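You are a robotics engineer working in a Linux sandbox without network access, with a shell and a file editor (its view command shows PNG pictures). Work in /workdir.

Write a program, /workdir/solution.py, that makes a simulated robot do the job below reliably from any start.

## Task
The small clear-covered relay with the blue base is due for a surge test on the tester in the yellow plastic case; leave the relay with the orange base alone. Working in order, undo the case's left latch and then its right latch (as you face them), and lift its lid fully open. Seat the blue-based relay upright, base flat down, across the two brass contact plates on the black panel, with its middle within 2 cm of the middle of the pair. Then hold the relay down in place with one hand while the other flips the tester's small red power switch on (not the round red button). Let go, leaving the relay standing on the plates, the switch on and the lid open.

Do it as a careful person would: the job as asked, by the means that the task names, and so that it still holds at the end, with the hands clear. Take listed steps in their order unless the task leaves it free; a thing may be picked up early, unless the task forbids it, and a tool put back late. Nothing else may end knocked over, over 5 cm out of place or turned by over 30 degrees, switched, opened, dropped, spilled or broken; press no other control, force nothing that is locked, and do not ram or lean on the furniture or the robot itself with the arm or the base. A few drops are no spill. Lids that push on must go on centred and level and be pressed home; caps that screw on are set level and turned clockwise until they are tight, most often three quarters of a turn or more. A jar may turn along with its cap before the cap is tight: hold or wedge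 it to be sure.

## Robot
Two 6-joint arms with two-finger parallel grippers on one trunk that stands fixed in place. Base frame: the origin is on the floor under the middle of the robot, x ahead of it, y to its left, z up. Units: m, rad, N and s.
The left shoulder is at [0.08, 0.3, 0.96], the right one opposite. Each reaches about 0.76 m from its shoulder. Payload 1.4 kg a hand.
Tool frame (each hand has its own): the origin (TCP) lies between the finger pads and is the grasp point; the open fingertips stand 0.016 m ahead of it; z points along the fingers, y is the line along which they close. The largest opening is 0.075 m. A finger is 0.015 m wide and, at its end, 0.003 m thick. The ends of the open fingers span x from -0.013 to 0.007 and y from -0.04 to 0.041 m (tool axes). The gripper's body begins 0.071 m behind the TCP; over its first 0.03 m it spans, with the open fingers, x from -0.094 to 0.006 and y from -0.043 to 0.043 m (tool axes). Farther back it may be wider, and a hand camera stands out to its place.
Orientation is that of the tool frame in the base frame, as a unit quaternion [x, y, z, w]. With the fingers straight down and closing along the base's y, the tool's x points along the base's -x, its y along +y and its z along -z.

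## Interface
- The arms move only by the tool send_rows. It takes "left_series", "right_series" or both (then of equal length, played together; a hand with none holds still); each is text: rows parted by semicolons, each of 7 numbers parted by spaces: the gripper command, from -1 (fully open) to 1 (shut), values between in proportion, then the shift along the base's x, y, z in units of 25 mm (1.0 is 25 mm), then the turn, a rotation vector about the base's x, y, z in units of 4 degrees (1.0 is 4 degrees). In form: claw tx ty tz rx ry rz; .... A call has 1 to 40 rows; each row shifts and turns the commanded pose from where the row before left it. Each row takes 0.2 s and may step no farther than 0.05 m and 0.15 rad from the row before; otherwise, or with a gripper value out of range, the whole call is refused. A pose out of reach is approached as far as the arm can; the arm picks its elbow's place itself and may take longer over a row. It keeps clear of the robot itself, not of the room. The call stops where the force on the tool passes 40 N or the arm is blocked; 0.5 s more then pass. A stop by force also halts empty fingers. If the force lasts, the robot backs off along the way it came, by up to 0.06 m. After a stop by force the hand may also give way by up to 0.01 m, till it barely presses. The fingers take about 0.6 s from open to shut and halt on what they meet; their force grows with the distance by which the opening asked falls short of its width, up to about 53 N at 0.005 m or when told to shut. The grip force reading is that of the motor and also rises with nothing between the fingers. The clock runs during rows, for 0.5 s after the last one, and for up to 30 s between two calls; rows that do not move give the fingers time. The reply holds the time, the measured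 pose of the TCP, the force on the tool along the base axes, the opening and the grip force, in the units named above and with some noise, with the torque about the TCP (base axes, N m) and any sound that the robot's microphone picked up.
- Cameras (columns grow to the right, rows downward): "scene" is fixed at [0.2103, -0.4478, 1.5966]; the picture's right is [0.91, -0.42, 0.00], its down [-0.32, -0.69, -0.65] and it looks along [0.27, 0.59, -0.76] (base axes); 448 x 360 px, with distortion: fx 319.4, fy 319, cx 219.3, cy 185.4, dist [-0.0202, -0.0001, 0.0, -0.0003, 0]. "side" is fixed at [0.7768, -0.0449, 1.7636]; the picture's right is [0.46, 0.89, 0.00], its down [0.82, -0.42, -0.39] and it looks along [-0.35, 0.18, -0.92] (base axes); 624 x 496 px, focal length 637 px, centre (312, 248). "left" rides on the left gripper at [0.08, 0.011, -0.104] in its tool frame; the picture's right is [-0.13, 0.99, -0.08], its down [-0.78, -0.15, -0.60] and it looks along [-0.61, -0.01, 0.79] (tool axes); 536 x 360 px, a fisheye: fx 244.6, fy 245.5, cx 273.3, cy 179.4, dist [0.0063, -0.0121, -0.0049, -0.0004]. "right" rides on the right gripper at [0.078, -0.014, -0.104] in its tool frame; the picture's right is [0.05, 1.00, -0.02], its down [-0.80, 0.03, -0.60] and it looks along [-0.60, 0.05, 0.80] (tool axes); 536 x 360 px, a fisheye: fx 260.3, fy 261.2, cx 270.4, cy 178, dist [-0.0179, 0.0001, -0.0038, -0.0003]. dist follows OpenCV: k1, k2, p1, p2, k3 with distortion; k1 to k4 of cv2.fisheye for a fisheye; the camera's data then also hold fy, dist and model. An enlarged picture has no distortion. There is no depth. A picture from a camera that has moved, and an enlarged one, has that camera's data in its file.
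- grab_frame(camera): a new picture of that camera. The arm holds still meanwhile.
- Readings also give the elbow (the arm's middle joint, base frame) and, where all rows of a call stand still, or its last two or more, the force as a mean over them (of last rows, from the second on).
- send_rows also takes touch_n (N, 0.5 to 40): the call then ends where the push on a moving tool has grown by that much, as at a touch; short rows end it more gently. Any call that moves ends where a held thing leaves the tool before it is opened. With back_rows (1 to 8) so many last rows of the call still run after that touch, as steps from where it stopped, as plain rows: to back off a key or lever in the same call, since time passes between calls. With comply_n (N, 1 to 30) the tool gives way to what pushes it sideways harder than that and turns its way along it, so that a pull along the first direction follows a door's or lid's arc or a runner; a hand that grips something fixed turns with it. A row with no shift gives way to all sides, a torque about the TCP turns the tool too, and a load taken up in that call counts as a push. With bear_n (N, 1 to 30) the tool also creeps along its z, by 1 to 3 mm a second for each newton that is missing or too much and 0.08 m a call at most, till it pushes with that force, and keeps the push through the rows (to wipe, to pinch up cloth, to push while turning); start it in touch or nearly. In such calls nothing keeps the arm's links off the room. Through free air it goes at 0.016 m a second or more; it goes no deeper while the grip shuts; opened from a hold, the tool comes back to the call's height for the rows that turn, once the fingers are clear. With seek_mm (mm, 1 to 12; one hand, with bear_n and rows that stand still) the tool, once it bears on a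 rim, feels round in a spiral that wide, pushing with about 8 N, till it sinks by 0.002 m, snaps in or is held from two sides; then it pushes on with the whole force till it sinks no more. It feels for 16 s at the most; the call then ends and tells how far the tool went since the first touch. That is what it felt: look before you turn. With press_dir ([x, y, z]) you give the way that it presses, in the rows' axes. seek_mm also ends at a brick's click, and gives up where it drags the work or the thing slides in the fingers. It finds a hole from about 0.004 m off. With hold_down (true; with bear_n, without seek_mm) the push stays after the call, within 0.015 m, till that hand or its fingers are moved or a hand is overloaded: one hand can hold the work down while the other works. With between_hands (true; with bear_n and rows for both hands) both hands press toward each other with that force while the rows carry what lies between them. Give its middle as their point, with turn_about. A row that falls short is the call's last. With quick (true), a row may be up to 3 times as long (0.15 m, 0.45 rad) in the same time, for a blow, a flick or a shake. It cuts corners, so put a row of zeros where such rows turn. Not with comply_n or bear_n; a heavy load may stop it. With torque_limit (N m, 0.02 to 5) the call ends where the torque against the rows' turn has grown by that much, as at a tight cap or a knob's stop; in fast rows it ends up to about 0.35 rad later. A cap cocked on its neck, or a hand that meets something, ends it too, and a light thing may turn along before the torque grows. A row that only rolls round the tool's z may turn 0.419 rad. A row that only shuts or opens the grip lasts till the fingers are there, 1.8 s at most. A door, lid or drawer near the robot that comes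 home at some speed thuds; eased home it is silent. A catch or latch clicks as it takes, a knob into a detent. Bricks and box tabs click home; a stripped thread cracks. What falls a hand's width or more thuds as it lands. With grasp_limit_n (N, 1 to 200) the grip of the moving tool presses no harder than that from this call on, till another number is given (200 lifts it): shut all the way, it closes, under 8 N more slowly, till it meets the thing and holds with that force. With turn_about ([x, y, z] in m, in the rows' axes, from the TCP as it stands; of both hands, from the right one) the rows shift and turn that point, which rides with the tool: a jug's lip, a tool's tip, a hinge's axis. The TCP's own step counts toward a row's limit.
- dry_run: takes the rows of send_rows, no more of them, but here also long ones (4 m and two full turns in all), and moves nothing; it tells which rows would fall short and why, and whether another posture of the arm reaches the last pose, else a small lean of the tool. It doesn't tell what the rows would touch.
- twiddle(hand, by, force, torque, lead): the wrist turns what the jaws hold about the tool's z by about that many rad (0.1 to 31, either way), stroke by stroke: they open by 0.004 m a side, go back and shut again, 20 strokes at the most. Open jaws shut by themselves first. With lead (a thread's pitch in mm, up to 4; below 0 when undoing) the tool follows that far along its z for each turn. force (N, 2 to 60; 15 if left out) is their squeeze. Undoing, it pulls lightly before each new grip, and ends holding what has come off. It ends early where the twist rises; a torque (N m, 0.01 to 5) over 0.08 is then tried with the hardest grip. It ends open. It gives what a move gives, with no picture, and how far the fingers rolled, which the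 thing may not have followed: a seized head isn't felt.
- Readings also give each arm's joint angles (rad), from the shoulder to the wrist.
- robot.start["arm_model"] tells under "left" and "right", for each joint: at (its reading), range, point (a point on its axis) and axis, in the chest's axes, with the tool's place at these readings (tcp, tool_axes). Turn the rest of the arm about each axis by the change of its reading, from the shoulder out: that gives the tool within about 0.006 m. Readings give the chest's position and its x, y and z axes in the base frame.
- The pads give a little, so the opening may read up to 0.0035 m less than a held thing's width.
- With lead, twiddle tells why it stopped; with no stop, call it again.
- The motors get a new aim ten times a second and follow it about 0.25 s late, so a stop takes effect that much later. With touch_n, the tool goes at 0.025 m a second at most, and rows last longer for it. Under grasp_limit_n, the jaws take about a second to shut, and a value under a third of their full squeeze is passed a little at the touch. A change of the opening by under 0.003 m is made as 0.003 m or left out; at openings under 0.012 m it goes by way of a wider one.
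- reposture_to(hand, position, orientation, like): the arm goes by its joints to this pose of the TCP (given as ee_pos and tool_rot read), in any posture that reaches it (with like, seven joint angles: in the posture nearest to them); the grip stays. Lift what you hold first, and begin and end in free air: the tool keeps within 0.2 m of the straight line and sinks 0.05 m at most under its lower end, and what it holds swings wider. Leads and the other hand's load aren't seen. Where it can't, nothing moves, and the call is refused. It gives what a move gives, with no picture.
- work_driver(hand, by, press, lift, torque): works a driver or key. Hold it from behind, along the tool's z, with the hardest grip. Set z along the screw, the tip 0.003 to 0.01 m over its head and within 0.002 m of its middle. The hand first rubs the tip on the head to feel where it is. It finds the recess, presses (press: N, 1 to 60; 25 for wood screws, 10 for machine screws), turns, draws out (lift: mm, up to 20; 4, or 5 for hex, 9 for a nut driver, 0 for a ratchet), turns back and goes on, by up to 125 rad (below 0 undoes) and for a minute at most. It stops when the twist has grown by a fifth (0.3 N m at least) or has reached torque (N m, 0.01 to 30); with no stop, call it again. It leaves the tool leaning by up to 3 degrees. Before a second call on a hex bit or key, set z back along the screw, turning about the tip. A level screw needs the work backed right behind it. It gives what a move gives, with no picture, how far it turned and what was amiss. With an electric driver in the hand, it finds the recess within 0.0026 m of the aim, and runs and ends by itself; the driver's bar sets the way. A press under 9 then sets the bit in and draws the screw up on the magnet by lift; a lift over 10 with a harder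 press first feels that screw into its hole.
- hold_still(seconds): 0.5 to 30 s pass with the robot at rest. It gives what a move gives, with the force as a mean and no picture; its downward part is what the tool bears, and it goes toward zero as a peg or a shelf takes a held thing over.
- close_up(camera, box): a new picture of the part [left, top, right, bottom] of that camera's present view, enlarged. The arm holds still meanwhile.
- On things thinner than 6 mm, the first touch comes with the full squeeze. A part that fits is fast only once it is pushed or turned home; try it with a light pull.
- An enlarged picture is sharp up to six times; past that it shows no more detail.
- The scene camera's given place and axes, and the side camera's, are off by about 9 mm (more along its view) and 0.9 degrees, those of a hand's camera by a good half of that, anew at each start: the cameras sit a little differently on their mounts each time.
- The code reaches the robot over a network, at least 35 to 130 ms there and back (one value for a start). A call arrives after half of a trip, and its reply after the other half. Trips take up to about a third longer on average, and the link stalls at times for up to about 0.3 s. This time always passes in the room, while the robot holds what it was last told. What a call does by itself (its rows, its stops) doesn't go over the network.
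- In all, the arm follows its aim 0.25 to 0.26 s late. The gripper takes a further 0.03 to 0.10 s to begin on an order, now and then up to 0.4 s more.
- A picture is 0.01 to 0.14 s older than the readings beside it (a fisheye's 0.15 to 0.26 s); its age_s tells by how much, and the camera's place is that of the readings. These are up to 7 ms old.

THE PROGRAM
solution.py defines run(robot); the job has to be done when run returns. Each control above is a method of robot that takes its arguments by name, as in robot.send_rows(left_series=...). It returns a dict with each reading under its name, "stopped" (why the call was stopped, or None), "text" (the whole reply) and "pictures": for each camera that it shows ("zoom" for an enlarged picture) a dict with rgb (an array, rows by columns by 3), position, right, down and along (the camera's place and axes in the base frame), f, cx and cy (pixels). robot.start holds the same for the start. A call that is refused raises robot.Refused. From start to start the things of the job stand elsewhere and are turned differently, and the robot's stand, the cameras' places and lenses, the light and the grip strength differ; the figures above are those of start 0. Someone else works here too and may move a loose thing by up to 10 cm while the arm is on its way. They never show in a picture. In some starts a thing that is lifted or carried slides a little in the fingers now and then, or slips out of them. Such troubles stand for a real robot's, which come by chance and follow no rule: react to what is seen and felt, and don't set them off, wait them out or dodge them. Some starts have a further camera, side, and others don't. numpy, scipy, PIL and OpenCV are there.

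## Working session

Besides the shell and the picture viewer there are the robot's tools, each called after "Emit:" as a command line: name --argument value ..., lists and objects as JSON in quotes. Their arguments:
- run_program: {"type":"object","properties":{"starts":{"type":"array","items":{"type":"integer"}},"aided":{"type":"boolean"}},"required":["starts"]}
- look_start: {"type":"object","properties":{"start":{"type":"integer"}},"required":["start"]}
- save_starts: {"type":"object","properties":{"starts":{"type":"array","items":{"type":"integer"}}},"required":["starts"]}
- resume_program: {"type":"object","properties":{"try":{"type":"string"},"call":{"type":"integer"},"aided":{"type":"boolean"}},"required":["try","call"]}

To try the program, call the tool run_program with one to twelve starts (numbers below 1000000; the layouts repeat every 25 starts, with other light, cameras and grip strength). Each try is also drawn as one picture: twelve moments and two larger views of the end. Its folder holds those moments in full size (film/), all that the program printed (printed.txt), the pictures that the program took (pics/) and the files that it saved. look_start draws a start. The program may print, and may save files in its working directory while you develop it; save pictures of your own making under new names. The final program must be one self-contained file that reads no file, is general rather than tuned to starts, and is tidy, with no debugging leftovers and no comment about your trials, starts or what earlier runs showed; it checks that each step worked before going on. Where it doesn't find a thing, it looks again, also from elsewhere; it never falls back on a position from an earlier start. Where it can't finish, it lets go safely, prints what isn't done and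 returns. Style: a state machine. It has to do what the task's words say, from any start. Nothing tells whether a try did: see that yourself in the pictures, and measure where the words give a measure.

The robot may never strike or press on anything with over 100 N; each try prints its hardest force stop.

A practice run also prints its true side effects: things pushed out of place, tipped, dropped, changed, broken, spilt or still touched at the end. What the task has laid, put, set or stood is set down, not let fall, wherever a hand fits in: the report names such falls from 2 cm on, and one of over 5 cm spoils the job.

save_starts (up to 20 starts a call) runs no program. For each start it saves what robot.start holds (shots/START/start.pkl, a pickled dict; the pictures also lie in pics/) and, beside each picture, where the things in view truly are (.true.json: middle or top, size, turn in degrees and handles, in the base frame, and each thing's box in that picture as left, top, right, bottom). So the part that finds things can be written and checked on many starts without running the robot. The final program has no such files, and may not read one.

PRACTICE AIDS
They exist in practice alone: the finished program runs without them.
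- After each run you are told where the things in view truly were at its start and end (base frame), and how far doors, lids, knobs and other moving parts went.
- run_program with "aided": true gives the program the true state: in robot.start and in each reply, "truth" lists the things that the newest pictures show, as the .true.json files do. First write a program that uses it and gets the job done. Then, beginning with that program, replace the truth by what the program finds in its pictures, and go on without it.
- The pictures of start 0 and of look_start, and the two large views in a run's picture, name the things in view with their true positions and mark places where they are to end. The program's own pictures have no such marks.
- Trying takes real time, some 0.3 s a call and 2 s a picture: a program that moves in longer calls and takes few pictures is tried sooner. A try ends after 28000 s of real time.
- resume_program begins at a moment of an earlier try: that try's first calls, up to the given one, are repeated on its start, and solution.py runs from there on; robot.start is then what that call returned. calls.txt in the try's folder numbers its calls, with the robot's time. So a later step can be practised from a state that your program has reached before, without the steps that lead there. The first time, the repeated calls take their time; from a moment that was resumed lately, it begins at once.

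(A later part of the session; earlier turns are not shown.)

View /workdir/dev/v/s.png

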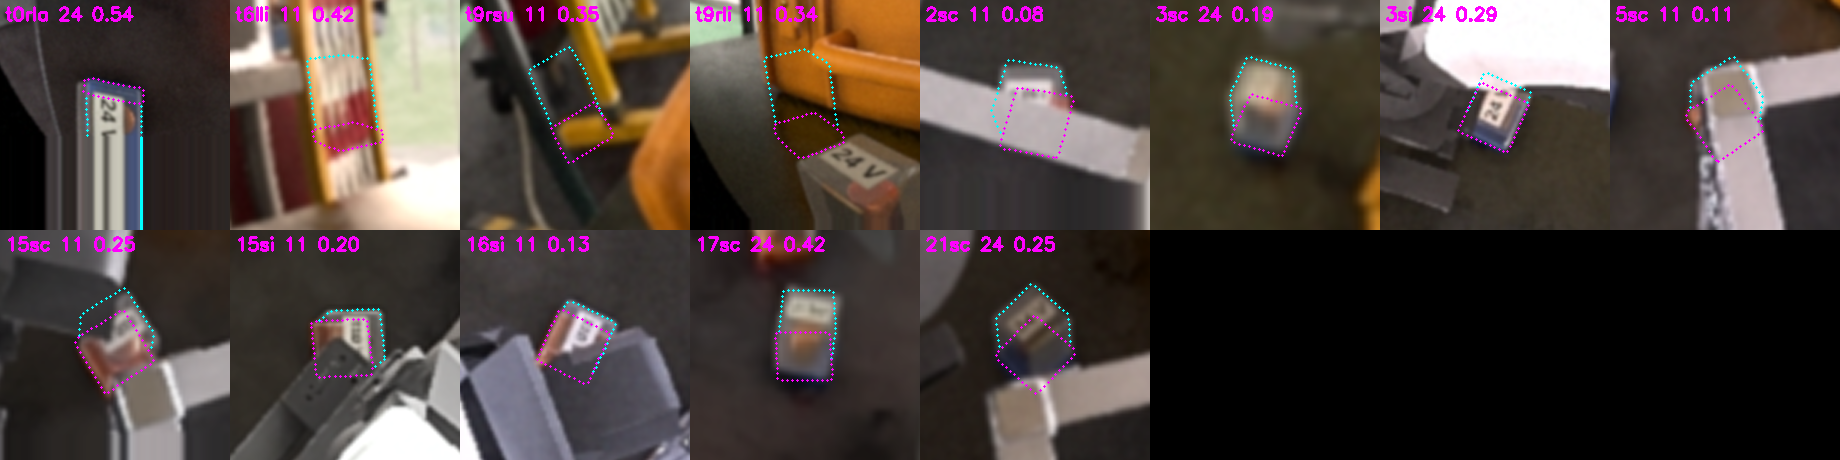

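```bash
cd /workdir && ls && ls dev src runs && cat src/a_geometry.py
```

```text
dev
pics
runs
shots
solution.py
src
start0
dev:
ba.pkl
ba.py
ba2.py
base.py
common.py
e1.py
e2.py
e3.py
e4.py
e5.py
e6.py
last.sh
lay.py
mk.sh
prog.py
sh.py
t1.py
t2.py
t3.py
t4.pkl
t4.py
t5.py
t6.py
t7.py
v
vis.py
x1.py
x2.py

runs:
003_start6
003_start8
004_start22
005_start22
006_start22
007_start22
008_start22
009_start22
010_start22
011_start22
012_start22
013_start22
014_start22
015_start22
016_start22
017_start0
017_start3
018_start18
018_start20
018_start6
018_start9
019_start20

src:
a_geometry.py
b_sight.py
c_motion.py
"""Open the yellow tester, seat the blue-based relay on its plates, hold it down and switch the tester on.

The file has four parts: geometry, sight (models fitted to pictures), motion (the arms) and the job's state machine.
The tester's frame has its origin on the table under its middle, x to the right as one faces the latches, y to the
back and z up. A relay's frame has its origin in its middle and z from its base to its top. Units: m, rad and N.
"""
import itertools

import cv2
import numpy as np
from numpy.lib.stride_tricks import sliding_window_view
from scipy.sparse.csgraph import dijkstra
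from scipy.spatial.transform import Rotation

# ---------------------------------------------------------------------------------------------------- geometry

MM = 0.001
DEG = np.pi / 180
X, Y, Z = np.eye(3)
norm = np.linalg.norm


def mm(*values):
    return np.array(values, float) * MM


def unit(v):
    return v / np.maximum(norm(v, axis=-1, keepdims=True), 1e-12)


def turn(axis, angle=1.0):
    """The rotation matrix about an axis, or one for each of many angles."""
    return Rotation.from_rotvec(np.multiply.outer(angle, axis)).as_matrix()


def rotation_vector(R):
    return Rotation.from_matrix(R).as_rotvec()


def bearing(v):
    return np.arctan2(v[1], v[0])


class Pose:
    """A frame with origin p and axes R. Called with its own points, it gives them in the outer frame."""

    def __init__(self, p=(0, 0, 0), R=np.eye(3)):
        self.p, self.R = np.array(p, float), np.array(R, float)

    def __call__(self, points):
        return points @ self.R.T + self.p

    def __matmul__(self, inner):
        return Pose(self(inner.p), self.R @ inner.R)

    def local(self, points):
        return (points - self.p) @ self.R

    def inverse(self):
        return Pose(-self.p @ self.R, self.R.T)

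    def shifted(self, by):
        return Pose(self.p + by, self.R)

    def levelled(self):
        return Pose(self.p, turn(Z, bearing(self.R[:, 0])))


def swing(pivot, R):
    """The motion that turns things by R about a pivot."""
    return Pose(pivot - R @ pivot, R)


def block(low, high, radius=0.0):
    """The corner points of a box with rounded edges; the arguments are in mm."""
    low, high = np.minimum(low, high) + radius, np.maximum(low, high) - radius
    octant = unit(np.array([d for d in itertools.product((0, 0.5, 1), repeat=3) if max(d) == 1]))
    corners = [np.where(np.array(signs) > 0, high, low) + radius * octant * signs
               for signs in itertools.product((-1, 1), repeat=3)]
    return np.unique(np.vstack(corners), axis=0) * MM


# The build of the tester, in its own frame.
HINGE = mm(0, 113, 100)
LID_OPEN = 105 * DEG
LATCH_X = {"left": -99, "right": 99}
HASP_PIVOT = mm(0, -122.6, 68)
RIB_X = (-132, -66, 66, 132)
HANDLE = mm(0, -146.5, 61.5)
HANDLE_KNOTS = [block((x - 8, y - 8, 53.5), (x + 8, y + 8, 69.5), 8)
                for x, y in ((-50, -105), (-50, -139.5), (-43, -146.5), (43, -146.5), (50, -139.5), (50, -105))]
BODY = ([np.vstack([block((-150.5, -111, 0), (150.5, 110, 90), 15), block((-150.5, -111, 90), (150.5, 110, 100), 3)]),
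         block((-154.7, -110, 93), (154.7, 110, 100), 2)]
        + [np.vstack(pair) for pair in zip(HANDLE_KNOTS, HANDLE_KNOTS[1:])]
        + [block((x - 3, -120, 11.5), (x + 3, -105, 97.5), 2) for x in RIB_X]
        + [block((x - 9, -124.5, 60), (x + 9, -105, 92), 2) for x in LATCH_X.values()])
LID = ([np.vstack([block((-150.5, -111, 104), (150.5, 110, 144), 10), block((-150.5, -111, 100), (150.5, 110, 106), 3)]),
        block((-154.7, -110, 100), (154.7, 110, 107), 2)]
       + [block((x - 3, -117, 103), (x + 3, 110, 146.8), 3) for x in RIB_X]
       + [block((x - 7, -127, 105), (x + 7, -105, 115)) for x in LATCH_X.values()])
WELL = [block((-140, -100, 82), (140, 100, 82)), block((-142, -102, 100), (142, 102, 100))]
PANEL_HEIGHT = 0.082
PLATES = mm(75, 0, 84)
SWITCH_PIVOT = mm(-100, -35, 84)
SWITCH_THROW = 18 * DEG
LEVER = block((-6.5, -2.5, 2), (6.5, 2.5, 22), 2)

RELAY_HALF = mm(18, 18, 29)
RELAY_BASE = block((-18, -18, -25), (18, 18, -17), 1)
RELAY_COVER = block((-16.5, -16.5, -18), (16.5, 16.5, 29), 2)


def lid_swing(angle):
    return swing(HINGE, turn(X, -angle))


def on_hasp(name, angle, radius):
    """The point so far out along a latch's hasp when that has swung open by an angle."""
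    return HASP_PIVOT + LATCH_X[name] * MM * X + turn(X, angle) @ Z * radius


def lever(on):
    return Pose(SWITCH_PIVOT, turn(X, -SWITCH_THROW if on else SWITCH_THROW))(LEVER)


def fingers(gap):
    """The ends of the two fingers, then their roots, in the tool frame."""
    sections = [[(x, y, z) for x in edges for y in (0.1, thickness)]
                for z, edges, thickness in ((16, (5.4, -5), 1.8), (-12, (9, -25), 6.6), (-71, (9, -94), 30))]
    halves = [np.array(a + b) * MM + gap / 2 * Y for a, b in zip(sections, sections[1:])]
    return [half * [1, side, 1] for half in halves for side in (1, -1)]
```

```bash
cd /workdir && cat src/b_sight.py
```

```text
# ------------------------------------------------------------------------------------------------------- sight

def yellow(r, g, b):
    return np.minimum(np.minimum(r - b, 2.5 * (g - b)), 4 * (r - 0.9 * g)) / (r + 100)


def not_yellow(r, g, b):
    return 0.4 - yellow(r, g, b)


def blue(r, g, b):
    return np.minimum(b - r, 2 * (b - g)) / (b + 15)


def red(r, g, b):
    return (r - g - 1.5 * np.maximum(g - b, 0)) / (r + 30)


def orange(r, g, b):
    return np.minimum(r - b, 2 * (r - 1.3 * g)) / (r + 30)


class View:
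    """A picture with the pose and the lens of the camera that took it."""

    def __init__(self, picture):
        axes = np.column_stack([picture[key] for key in ("right", "down", "along")])
        self.pose = Pose(picture["position"], Rotation.from_matrix(axes).as_matrix())
        self.rgb = cv2.GaussianBlur(np.asarray(picture["rgb"], np.float32), (0, 0), 0.7)
        self.size = np.array(self.rgb.shape[1::-1])
        self.f = picture["f"]
        self.focal = np.array([self.f, picture.get("fy", self.f)])
        self.centre = np.array([picture["cx"], picture["cy"]]) - 0.5
        self.fisheye = picture.get("model") == "fisheye"
        self.dist = np.array(picture.get("dist", (0, 0)), float)[:4 if self.fisheye else 2]
        self.hidden = []
        self.edge_of_field = np.cos(0.47 * self.size[0] / self.f) if self.fisheye else 0.0

    def spread(self, angle):
        """How far from the picture's centre, in focal lengths, the lens puts a ray at an angle to its axis."""
        r = np.minimum(angle, 1.45) if self.fisheye else np.tan(np.minimum(angle, 1.3))
        return r * (1 + sum(k * np.minimum(r, 1.3) ** (2 * i + 2) for i, k in enumerate(self.dist)))

    def project(self, points):
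        d = self.pose.local(points)
        angle = np.arctan2(norm(d[..., :2], axis=-1), d[..., 2])
        return self.centre + self.focal * unit(d[..., :2]) * self.spread(angle)[..., None]

    def rays(self, pixels):
        flat, table = (pixels - self.centre) / self.focal, np.linspace(0, 1.3, 500)
        angle = np.interp(norm(flat, axis=-1), self.spread(table), table)[..., None]
        return np.concatenate([unit(flat) * np.sin(angle), np.cos(angle)], -1) @ self.pose.R.T

    def hide(self, parts):
        """From now on, disregard the picture where these convex parts are."""
        self.hidden = self.hidden + [Cone(self.pose.local(part), np.zeros(3)) for part in parts]
        return self

    def sample(self, points):
        """Red, green and blue as seen toward rows of points; NaN outside the picture and where it is hidden."""
        pixels = self.project(points).astype(np.float32)
        seen = cv2.remap(self.rgb, pixels, None, cv2.INTER_LINEAR, borderValue=(np.nan,) * 3)
        rays = unit(self.pose.local(points))
        seen[covered(self.hidden, rays, 4 / self.f) | (rays[..., 2] < self.edge_of_field)] = np.nan
        return np.moveaxis(seen, -1, 0)


class Cone:
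    """The outline of a convex part as seen from an eye: its corners, and the outward normal of each side."""

    def __init__(self, part, eye):
        rays = part - eye
        axis = unit(unit(rays).mean(0))
        for _ in range(20):
            worst = unit(rays[np.argmin(unit(rays) @ axis)])
            if worst @ axis > 0.05:
                break
            axis = unit(axis + 0.1 * worst)
        u = unit(np.cross(axis, np.eye(3)[np.argmin(abs(axis))]))
        flat = rays @ np.column_stack([u, np.cross(axis, u)]) / np.maximum(rays @ axis, 1e-4)[:, None]
        self.corners = rays[cv2.convexHull(flat.astype(np.float32), returnPoints=False).ravel()]
        self.normals = unit(np.cross(np.roll(self.corners, -1, 0), self.corners))

    def covers(self, rays, slack=0.0):
        return (unit(rays) @ self.normals.T).max(-1) < slack

    def rim(self, spacing):
        """Rays spread evenly along the outline, with their normals."""
        ends = np.roll(self.corners, -1, 0)
        spans = norm(unit(ends) - unit(self.corners), axis=1)
        place = np.interp(np.arange(spacing / 2, spans.sum(), spacing), np.r_[0, spans.cumsum()],
                          np.arange(len(spans) + 1))
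        side, share = place.astype(int), (place % 1)[:, None]
        a, b = self.corners[side], ends[side]
        weight_a, weight_b = (1 - share) / norm(a, axis=1)[:, None], share / norm(b, axis=1)[:, None]
        return (a * weight_a + b * weight_b) / (weight_a + weight_b), self.normals[side]


def covered(cones, rays, slack=0.0):
    hit = np.zeros(rays.shape[:-1], bool)
    for cone in cones:
        hit |= cone.covers(rays, slack)
    return hit


EDGE_PLACES = np.arange(-8, 9)


def edge_profiles(view, colour, points, normals, step):
    """How clearly a colour (None: any) ends at EDGE_PLACES, in steps of that angle along each point's normal."""
    rays = points - view.pose.p
    across = points[:, None] + (normals * norm(rays, axis=1)[:, None])[:, None] * np.arange(-11.5, 12)[:, None] * step
    one, two = (view.sample(across + side * step * np.cross(rays, normals)[:, None]) for side in (-0.7, 0.7))
    seen = (one + two) / 2
    strength = norm(sliding_window_view(seen, 8, axis=2) @ [0, 0, 0.2, 0.8, -0.8, -0.2, 0, 0], axis=0)
    slant = norm(sliding_window_view(one - two, 8, axis=2) @ [0, 0, 0, 0.5, 0.5, 0, 0, 0], axis=0)
    strength = np.maximum(strength - (1 if colour else 2.5) * slant, 0)
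    strength /= norm(np.nan_to_num(seen), axis=0).max(1, keepdims=True) + 30
    if colour:
        tint = sliding_window_view(np.log(np.clip(colour(*seen), 0.08, 1) + 0.1), 8, axis=1)
        strength *= np.clip((tint[..., :3].max(-1) - tint[..., 5:].mean(-1)) / 0.4, 0, 1)
    else:
        strength = np.maximum(strength - 0.015, 0)
    nearby = sliding_window_view(np.pad(strength, ((0, 0), (2, 2)), "edge"), 5, axis=1).max(-1)
    return (strength / (nearby + 1e-6)) ** 3 * nearby / (nearby + 0.02)


class Shape:
    """Convex parts of one colour. A well (its floor and its mouth) is a hollow in them with a floor of another."""

    def __init__(self, colour, parts, well=()):
        self.colour, self.parts, self.well = colour, parts, well

    def outline(self, eye, spacing):
        """Points round the shape as seen from an eye, and the normals that lead off the shape there."""
        cones, well = [Cone(part, eye) for part in self.parts], [Cone(part, eye) for part in self.well]
        found = []
        for cone in cones:
            rays, normals = cone.rim(spacing)
            free = ~covered([other for other in cones if other is not cone], rays, -1e-5)
            found.append(np.hstack([rays + eye, normals])[free])
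        for cone, other in zip(well, well[::-1]):
            rays, normals = cone.rim(spacing)
            found.append(np.hstack([rays + eye, -normals])[other.covers(rays)])
        return np.hsplit(np.vstack(found), 2)

    def trace(self, view, pose, spacing, step):
        """The outline of the shape at a pose, and the edges that a view has near it."""
        points, normals = self.outline(pose.local(view.pose.p), spacing)
        points, normals = pose(points), normals @ pose.R.T
        return points, normals, edge_profiles(view, self.colour, points, normals, step)


def tester_model(lid_angle):
    return [Shape(yellow, BODY + [lid_swing(lid_angle)(part) for part in LID], WELL if lid_angle > 80 * DEG else ())]


def relay_model(colour):
    return [Shape(None, [RELAY_BASE, RELAY_COVER]), Shape(colour, [RELAY_BASE])]


def fit(view, model, guess, shift, tilt, pivot=None, search=0.03, starts=1):
    """Move a model (a list of shapes) from a guessed pose till its outlines lie on the edges of their colours.

    shift and tilt tell how far the guess may be off, along and about the base's axes (about the pivot), and search
    tells that as an angle in the picture. Gives the pose and its support: how much of the outline lies on an edge.
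    """
    pivot = guess.p if pivot is None else pivot
    spread = np.r_[np.broadcast_to(shift, 3), np.broadcast_to(tilt, 3)]
    pixel = 1 / view.f
    spacing = np.arctan(norm(np.ptp(np.vstack(model[0].parts), axis=0)) / norm(guess.p - view.pose.p)) / 100

    def moved(change):
        return swing(pivot, turn(change[3:] * spread[3:])).shifted(change[:3] * spread[:3]) @ guess

    results = []
    for change in np.vstack([np.zeros(6), np.random.default_rng(0).normal(0, 0.7, (starts - 1, 6))]):
        for step in np.r_[np.geomspace(max(search / 6, pixel), pixel, 5), pixel]:
            pose, before = moved(change), change
            traces = [shape.trace(view, pose, spacing, step) for shape in model]
            points, normals, edges = (np.vstack(column) for column in zip(*traces))
            in_view, edges = np.isfinite(edges[:, 8]).sum(), np.nan_to_num(edges)
            slopes = np.hstack([normals, np.cross(points - pivot, normals)]) * spread
            slopes /= norm(points - view.pose.p, axis=1)[:, None] * step
            for width in np.geomspace(4, 1, 12):
                apart = EDGE_PLACES - (slopes @ (change - before))[:, None]
                pull = edges * np.exp(-(apart / width) ** 2 / 2)
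                miss = (pull * apart).sum(1) / (pull.sum(1) + 1e-9)
                weighted = slopes.T * 0.1 * pull.max(1)
                change = change + np.linalg.solve(weighted @ slopes + np.eye(6), weighted @ miss - change)
        support = (edges * (abs(apart) < 1.5)).max(1).sum() / max(in_view, 0.3 * len(points))
        results.append((moved(change), support - 0.003 * change @ change))
    return best_of(results)


def blobs(view, mask):
    """The patches of a mask, largest first: the ray to each and its solid angle."""
    _, _, stats, middles = cv2.connectedComponentsWithStats(mask.astype(np.uint8))
    rays, beside, below = (view.rays(middles[1:] + pixel) for pixel in ((0, 0), (1, 0), (0, 1)))
    sizes = stats[1:, cv2.CC_STAT_AREA] * norm(np.cross(beside - rays, below - rays), axis=1)
    return [(rays[i], sizes[i]) for i in np.argsort(-sizes)[:40] if not covered(view.hidden, rays[i] @ view.pose.R)]


def best_of(findings):
    return max(findings, key=lambda finding: finding[1], default=(None, 0.0))


def find_tester(view):
    """The shut tester's pose, without any guess, and its support."""
    findings = []
    for ray, size in blobs(view, yellow(*cv2.split(view.rgb)) > 0.27)[:2]:
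        shown_area = 0.066 * abs(ray[2]) + 0.042 * norm(ray[:2])
        for hidden_share in (0, 0.3):
            middle = view.pose.p + ray * np.sqrt(shown_area * (1 - hidden_share) / size)
            if norm(middle[:2]) < 1.2:
                findings += [fit(view, tester_model(0), Pose(middle - 0.072 * Z, turn(Z, yaw)), 0.1, 0.3 * Z, search=0.08)
                             for yaw in bearing(middle) + np.arange(-170, -9, 20) * DEG]
    return best_of(findings)


def resting_axes():
    """Guesses at the ways a relay can rest: upright (the first three), on its top, and on a side."""
    square, around = np.arange(3) * 30 * DEG, np.arange(12) * 30 * DEG
    return np.vstack([turn(Z, square), turn(Z, square) @ turn(X, np.pi), turn(Z, around) @ turn(X, np.pi / 2)])


def relay_likeness(view, colour, pose):
    """From 0 to 1: whether a relay at a pose would have the colour on its base, and not on the far end of its cover."""
    eye = pose.local(view.pose.p)
    face = np.array([mm(18, y, -21) for y in range(-14, 15, 7)])
    sides = [face @ R.T for R in turn(Z, np.arange(4) * np.pi / 2) if eye @ R[:, 0] > 0.3 * norm(eye[:2])]
    top = np.array([mm(x, y, 29) for x in (-10, 0, 10) for y in (-10, 0, 10)])
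    base_tint, top_tint = (np.nan_to_num(colour(*view.sample(pose(points)[None]))) for points in (np.vstack(sides), top))
    return np.clip((base_tint - max(np.median(top_tint), 0)) / 0.2, 0, 1).mean()


def find_relay(view, colour, tester, floor, inside, ways):
    """A relay with a base of that colour that rests at a height in the tester's frame, in a place that is inside."""
    tint = colour(*cv2.split(view.rgb))
    findings = []
    for ray, size in blobs(view, (tint > 0.17) & (tint > cv2.blur(np.maximum(tint, 0), (61, 61)) + 0.1)):
        for R in ways:
            middle_height = tester.p[2] + floor + abs(R[2]) @ RELAY_HALF
            base = R @ RELAY_BASE.mean(0) - 0.01 * abs(R[2, 2]) * unit(ray * [1, 1, 0])
            distance = (middle_height + base[2] - view.pose.p[2]) / min(ray[2], -0.01)
            guess = Pose(view.pose.p + ray * distance - base, R)
            if ray[2] < -0.15 and 2e-5 < size * distance ** 2 < 2.5e-3 and inside(tester.local(guess.p)):
                pose, support = fit(view, relay_model(colour), guess, mm(15, 15, 4), 0.4 * Z, search=0.015 / distance)
                in_view = np.isfinite(view.sample(pose(np.vstack([RELAY_BASE, RELAY_COVER]))[None])).mean()
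                findings.append((pose, support * np.sqrt(in_view * relay_likeness(view, colour, pose))))
        if len(findings) > 50:
            break
    return best_of(findings)


def hasp_angle(view, tester, name):
    """How far a hasp stands open, from its yellow legs and tab against the table; 0 if it doesn't show there."""
    frame = np.array([(x, 0, r) for x in (-11, 11) for r in (34, 40, 46)] + [(x, -5, 51) for x in (-8, -4, 0, 4, 8)])
    around = np.array([(x, 0, r) for x in (-20, 0, 20) for r in (32, 38)])
    angles, scores = np.arange(0, 170, 4) * DEG, []
    body = [Cone(tester(part), view.pose.p) for part in BODY + LID]
    for angle in angles:
        points = (tester @ Pose(on_hasp(name, 0, 0), turn(X, angle)))(np.vstack([frame, around]) * MM)
        points = points + np.arange(-3, 4)[:, None, None] * MM * tester.R[:, 0]
        tint = np.ma.masked_invalid(yellow(*view.sample(points)))
        tint[covered(body, points - view.pose.p, 0.01)] = np.ma.masked
        contrast = np.clip((tint[:, :len(frame)] - np.ma.median(tint[:, len(frame):])) / 0.15, 0, 1)
        scores.append(np.ma.filled(contrast, 0).mean(1).max())
    return angles[np.argmax(scores)] if max(scores) > 0.45 else 0.0
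```

```bash
cd /workdir && cat src/c_motion.py; cat dev/mk.sh
```

```text
# ------------------------------------------------------------------------------------------------------ motion

JOINT_LOW = np.array([-2.58, -1.536, 0.24, -1.536, -1.536, -2.059])
JOINT_HIGH = np.array([2.58, 2.059, 3.054, 1.536, 1.536, 2.059])
STIFFNESS = np.array([80, 80, 80, 10, 10, 10.0])
SHOULDER_OUT, UPPER_ARM, FOREARM, FOREARM_BEND, WRIST_LINK = 0.02, 0.264, 0.25224, 0.24017, 0.074
WRIST_TO_TCP = mm(44, 0, 166.3)
TIP = mm(0, 0, 16)
FULL_OPENING = 0.075

# Spheres (x, y, z, radius in mm, tool frame) that wrap one finger, whose pad is at y = 0, and the rest of the hand.
FINGER_SPHERES = np.array([(3, 2, 14, 2), (-3, 2, 14, 2), (3, 3, 2, 3), (-13, 3, 2, 3), (3, 4, -10, 4),
                           (-23, 4, -10, 4), (-10, 4, -10, 4), (0, 7, -25, 7), (-17, 7, -25, 7), (-35, 7, -26, 7),
                           (-3, 10, -45, 11), (-28, 10, -45, 11), (-54, 10, -45, 11), (-82, 10, -60, 11)]) * MM
HAND_SPHERES = np.array([(x, y, -84, 18) for x in (-10, -44, -78) for y in (-30, 0, 30)]
                        + [(-44, 0, -115, 36), (-44, 0, -165, 42), (40, 0, -125, 15), (5, 0, -135, 15)]) * MM
CAMERA_RADIUS = 0.021


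class Setback(Exception):
    """A step could not be done, or did not have its effect."""


def tool_axes(heading, tilt, roll=0.0):
    """The tool's axes when its fingers lean by tilt from straight down toward a heading; takes arrays too."""
    return turn(Z, heading) @ turn(Y, np.pi - np.asarray(tilt)) @ turn(Z, roll)


def grid(*ranges):
    """Every combination of some lists of angles in degrees, as one flat array in radians for each list."""
    return [values.ravel() * DEG for values in np.meshgrid(*ranges)]


class Box:
    """An obstacle: a box with corners given in mm in the frame of a pose."""

    def __init__(self, pose, low, high):
        self.pose, self.half = pose @ Pose((mm(*low) + mm(*high)) / 2), (mm(*high) - mm(*low)) / 2

    def distance(self, points):
        beyond = abs(self.pose.local(points)) - self.half
        return norm(np.maximum(beyond, 0), axis=-1) + np.minimum(beyond.max(-1), 0)


class Balls:
    """An obstacle made of spheres."""

    def __init__(self, centres, radii):
        self.centres, self.radii = centres, radii

    def distance(self, points):
        squares = (points ** 2).sum(-1)[..., None] - 2 * points @ self.centres.T + (self.centres ** 2).sum(-1)
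        return (np.sqrt(np.maximum(squares, 0)) - self.radii).min(-1)


class Rig:
    """The link to the robot: it keeps the newest readings and the sounds heard."""

    def __init__(self, robot):
        self.robot, self.readings, self.sounds = robot, dict(robot.start), []

    def call(self, control, **arguments):
        try:
            reply = getattr(self.robot, control)(**arguments)
        except self.robot.Refused as refusal:
            raise Setback(f"{control} was refused: {refusal}") from None
        self.readings.update(reply)
        if reply.get("heard"):
            self.sounds.append(str(reply["heard"]))
        return reply

    def view(self, camera):
        return View(self.call("grab_frame", camera=camera)["pictures"][camera])

    def close_up(self, camera, whole, point, radius):
        """An enlarged view of a ball round a point, or None if the camera's whole view doesn't take it in."""
        half = whole.f * np.arctan(radius / norm(point - whole.pose.p))
        low, high = (np.clip(whole.project(point) + side * half, 0, whole.size).astype(int) for side in (-1, 1))
        if (high - low).min() < max(half / 2, 12):
            return None
        return View(self.call("close_up", camera=camera, box=[*low.tolist(), *high.tolist()])["pictures"]["zoom"])


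class Arm:
    """One arm. Its methods take and give true poses: the readings, corrected by what the hand's camera last saw."""

    def __init__(self, rig, side):
        self.rig, self.side = rig, side
        self.foot = np.add(rig.readings["chest position"], [*rig.readings["arm_model"][side]["point"][0][:2], 0])
        self.offset, self.skew = np.zeros(3), np.eye(3)
        self.aim = self.reading()
        self.opening = min(self.gap(), FULL_OPENING)
        self.whole = View(rig.readings["pictures"][side])
        self.mount = self.aim.inverse() @ self.whole.pose
        self.load = np.zeros((0, 4))

    def reading(self):
        readings = self.rig.readings
        return Pose(readings[self.side + "_ee_pos"], Rotation.from_quat(readings[self.side + "_tool_rot"]).as_matrix())

    def corrected(self, pose):
        return Pose(pose.p + self.offset, pose.R @ self.skew)

    def pose(self):
        return self.corrected(self.reading())

    def gap(self):
        return self.rig.readings[self.side + "_opening"]

    def distance(self, point):
        return norm((point - self.foot)[:2])

    def joints(self, p, R):
        """The joint angles for a tool pose, or for many. Beyond the arm's reach the elbow comes out of its range."""
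        R = R @ self.skew.T
        wrist = p - self.offset - R @ WRIST_TO_TCP - self.foot
        yaw = np.arctan2(wrist[..., 1], wrist[..., 0])
        M = turn(Z, -yaw) @ R
        pitch = np.arctan2(M[..., 0, 2], M[..., 2, 2]) % (2 * np.pi)
        out = np.hypot(wrist[..., 0], wrist[..., 1]) - SHOULDER_OUT - WRIST_LINK * np.sin(pitch)
        up = wrist[..., 2] - WRIST_LINK * np.cos(pitch)
        cosine = (out ** 2 + up ** 2 - UPPER_ARM ** 2 - FOREARM ** 2) / (2 * UPPER_ARM * FOREARM)
        bend = np.arccos(np.clip(cosine, -1, 1))
        lift = np.arctan2(out, up) - np.arctan2(FOREARM * np.sin(bend), UPPER_ARM + FOREARM * np.cos(bend))
        elbow = bend + FOREARM_BEND - np.maximum(cosine - 1, 0)
        return np.stack([yaw, lift, elbow, pitch - lift - elbow, -np.arcsin(np.clip(M[..., 1, 2], -1, 1)),
                         np.arctan2(M[..., 1, 0], M[..., 1, 1])], -1)

    def links(self, q):
        """For joint angles: the TCP, the tool's axes, and the places of shoulder, elbow and wrist."""
        plane = turn(Z, q[..., 0])
        pitches = np.cumsum(q[..., 1:4], -1) - [0, FOREARM_BEND, 0]
        places = [self.foot + self.offset + SHOULDER_OUT * plane[..., 0]]
        for i, length in enumerate((UPPER_ARM, FOREARM, WRIST_LINK)):
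            pitch = pitches[..., i, None]
            places.append(places[-1] + length * (np.sin(pitch) * plane[..., 0] + np.cos(pitch) * Z))
        R = plane @ turn(Y, pitches[..., 2]) @ turn(X, q[..., 4]) @ turn(Z, q[..., 5])
        return places[-1] + R @ WRIST_TO_TCP, R @ self.skew, places[:3]

    def posture(self, pose=None):
        pose = pose or self.pose()
        return self.joints(pose.p, pose.R)

    def spheres(self, q, opening):
        """The centres and radii of spheres that wrap the fingers (first), the hand, its load and the arm."""
        finger = FINGER_SPHERES + [0, opening / 2, 0, 0]
        hand = np.vstack([finger, finger * [1, -1, 1, 1], HAND_SPHERES, [*self.mount.p, CAMERA_RADIUS], self.load])
        p, R, (shoulder, elbow, wrist) = self.links(q)
        arm = [elbow + share * (wrist - elbow) for share in (0, 0.25, 0.5, 0.75, 1)] + [(shoulder + 2 * elbow) / 3]
        centres = np.concatenate([p[..., None, :] + hand[:, :3] @ np.swapaxes(R, -1, -2), np.stack(arm, -2)], -2)
        return centres, np.r_[hand[:, 3], [0.045] * len(arm)]

    def clearance(self, q, obstacles, opening, touched=()):
        """The arm's distance from each obstacle and, leaving out the fingers, from each thing they may touch."""
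        centres, radii = self.spheres(q, opening)
        skip = 2 * len(FINGER_SPHERES)
        gaps = [(thing.distance(centres) - radii).min(-1) for thing in obstacles]
        gaps += [(thing.distance(centres[..., skip:, :]) - radii[skip:]).min(-1) for thing in touched]
        return np.stack(gaps, -1)

    def parts(self):
        """The fingers, the hand's body, the forearm and the upper arm, as convex parts that can hide things."""
        pose, (_, _, (shoulder, elbow, wrist)) = self.pose(), self.links(self.posture())
        hand = fingers(self.gap()) + [block((-94, -48, -101), (9, 48, -71)), block((-84, -38, -210), (-4, 38, -101))]
        knob = block((-40, -40, -40), (40, 40, 40))
        return [pose(part) for part in hand] + [np.vstack([knob + elbow, knob + end]) for end in (wrist, shoulder)]

    def view(self, point=None, radius=None):
        """A picture from the hand's camera; with a point and a radius, an enlarged one of that ball."""
        self.whole.pose = self.pose() @ self.mount
        view = point is not None and self.rig.close_up(self.side, self.whole, point, radius) or self.rig.view(self.side)
        view.pose = self.whole.pose
        return view

    def correct(self, motion):
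        """Take note that the hand is really where that motion would put it."""
        pose, reading = motion @ self.pose(), self.reading()
        self.offset, self.skew = pose.p - reading.p, reading.R.T @ pose.R

    def send(self, poses, rest=0, **options):
        """Command one row for each pose, and some more that stand still."""
        claw = np.clip(1 - 2 * self.opening / FULL_OPENING, -1, 1)
        aims = [Pose(pose.p - self.offset, pose.R @ self.skew.T) for pose in poses]
        aims += [aims[-1] if aims else self.aim] * rest
        for first in range(0, len(aims), 40):
            batch = aims[first:first + 40]
            rows = [np.r_[claw, (b.p - a.p) / 0.025, rotation_vector(b.R @ a.R.T) / (4 * DEG)]
                    for a, b in zip([self.aim] + batch, batch)]
            series = ";".join(" ".join(f"{value:.5f}" for value in row) for row in rows)
            reply = self.rig.call("send_rows", **{self.side + "_series": series}, **options)
            stopped = reply["stopped"] or next((reply[key] for key in reply if "out of reach" in key), None)
            self.aim = self.reading() if stopped else batch[-1]
            if stopped:
                raise Setback(f"the {self.side} arm was stopped: {stopped}")

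    def line(self, *goals, step=0.012, **options):
        """Move the commanded pose straight from goal to goal, at most a step in each row."""
        poses = []
        for a, b in zip((self.corrected(self.aim),) + goals, goals):
            spin = rotation_vector(b.R @ a.R.T)
            count = int(max(norm(b.p - a.p) / step, norm(spin) / min(6 * step, 0.13))) + 1
            poses += [Pose(a.p + (b.p - a.p) * k / count, turn(spin, k / count) @ a.R) for k in range(1, count + 1)]
        self.send(poses, **options)

    def grip(self, opening, **options):
        self.opening = opening
        self.send([], rest=3, **options)

    def settle(self, goal, tolerance=0.002, tries=5):
        """In free air, lead the soft joints on till the tool has really got to a goal close by."""
        for _ in range(tries):
            now, aim = self.pose(), self.corrected(self.aim)
            if norm(goal.p - now.p) < tolerance:
                break
            if norm(goal.p - aim.p) > 0.04:
                raise Setback(f"something holds the {self.side} hand back")
            self.line(Pose(aim.p + 0.8 * (goal.p - now.p), turn(rotation_vector(goal.R @ now.R.T), 0.5) @ aim.R))

    def nudge(self, by, **options):
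        self.line(self.corrected(self.aim).shifted(by), **options)

    def reach(self, goal, **options):
        """Go straight to a goal through free air."""
        self.line(goal)
        self.settle(goal, **options)

    def feel(self, goal, direction, doubt):
        """Creep along a direction, keeping to the line through a goal. True if something near the goal stops it."""
        trail = []
        for _ in range(30):
            miss = goal.p - self.pose().p
            trail.append(miss @ direction)
            if trail[-1] < -doubt:
                return False
            if len(trail) > 4 and trail[-3] - trail[-1] < 0.0012:
                return trail[-1] < doubt
            aside = miss - trail[-1] * direction
            self.nudge(direction * np.clip((trail[-1] - 0.004) / 2, 0.003, 0.012) + 0.5 * aside * (norm(aside) > MM))
        return False

    def leaning(self, pose, force):
        """The pose to command so that the springy joints push with a force while the tool stays at a pose."""
        q = self.posture(pose)
        levers = (self.links(q + 1e-5 * np.eye(6))[0] - self.links(q)[0]) / 1e-5
        return Pose(*self.links(q + levers @ force / STIFFNESS)[:2])

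    def relax(self):
        """Stop pushing: command the pose that the tool is at."""
        self.line(self.pose())

    def route(self, goal, obstacles, opening):
        """Postures that lead to a goal with room to spare, found on a small random map of postures."""
        ends = np.clip([self.posture(), self.posture(goal)], JOINT_LOW, JOINT_HIGH)
        end_room = self.clearance(ends, obstacles, opening) - 0.003
        metric = np.array([0.6, 0.6, 0.4, 0.25, 0.2, 0.1])

        def free(q):
            away = norm((q[:, None] - ends) * metric, axis=-1)[..., None]
            return (self.clearance(q, obstacles, opening) > np.minimum((end_room + 0.12 * away).min(1), 0.03)).all(1)

        random = np.random.default_rng(0)
        p, R, _ = self.links(ends[0] + random.uniform(-0.3, 1.3, (300, 1)).clip(0, 1) * (ends[1] - ends[0]))
        wide = random.uniform(0.1, 1, (300, 1))
        via = self.joints(p + wide * (random.normal(0, 0.08, (300, 3)) + 0.2 * Z + 0.2 * (self.foot - p)), R)
        via = np.clip(via + wide * random.normal(0, 0.1, via.shape), JOINT_LOW + 0.1, JOINT_HIGH - 0.1)
        nodes = np.vstack([ends, via[free(via)][:70]])
        lengths = norm((nodes[:, None] - nodes) * metric, axis=-1)
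        costs, cleared = lengths + 0.03, set()
        while True:
            total, parent = dijkstra(costs, indices=1, return_predecessors=True)
            if np.isinf(total[0]):
                raise Setback(f"the {self.side} arm has no free way")
            chain = [0]
            while chain[-1] != 1:
                chain.append(parent[chain[-1]])
            legs = {(a, b): np.linspace(nodes[a], nodes[b], int(lengths[a, b] / 0.012) + 2)[1:]
                    for a, b in zip(chain, chain[1:])}
            for (a, b), leg in legs.items():
                if (a, b) in cleared or free(leg).all():
                    cleared.add((a, b))
                else:
                    costs[a, b] = costs[b, a] = np.inf
            if cleared.issuperset(legs):
                return np.vstack(list(legs.values()))

    def travel(self, goal, obstacles, opening=None, speed=1.0):
        """Go to a goal round the obstacles, easing off at both ends."""
        opening = self.opening if opening is None else opening
        way = self.route(goal, obstacles, max(opening, self.gap()))
        way = np.vstack([self.posture(), way])
        p, R, _ = self.links(way)
        spins = norm(rotation_vector(R[1:] @ np.swapaxes(R[:-1], 1, 2)), axis=1)
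        rows = np.r_[0, np.maximum(norm(np.diff(p, axis=0), axis=1) / 0.04, spins / 0.12).cumsum()] / speed
        paces = np.arange(int(rows[-1]) + 3)
        paces = np.minimum(np.minimum(paces, paces[::-1]) + 1, 3).cumsum()
        q = np.column_stack([np.interp(paces / paces[-1] * rows[-1], rows, column) for column in way.T])
        self.opening = opening
        self.line(*(Pose(*pose) for pose in zip(*self.links(q)[:2])), step=0.048)
cd /workdir && cat src/[a-e]_*.py > dev/prog.py
```

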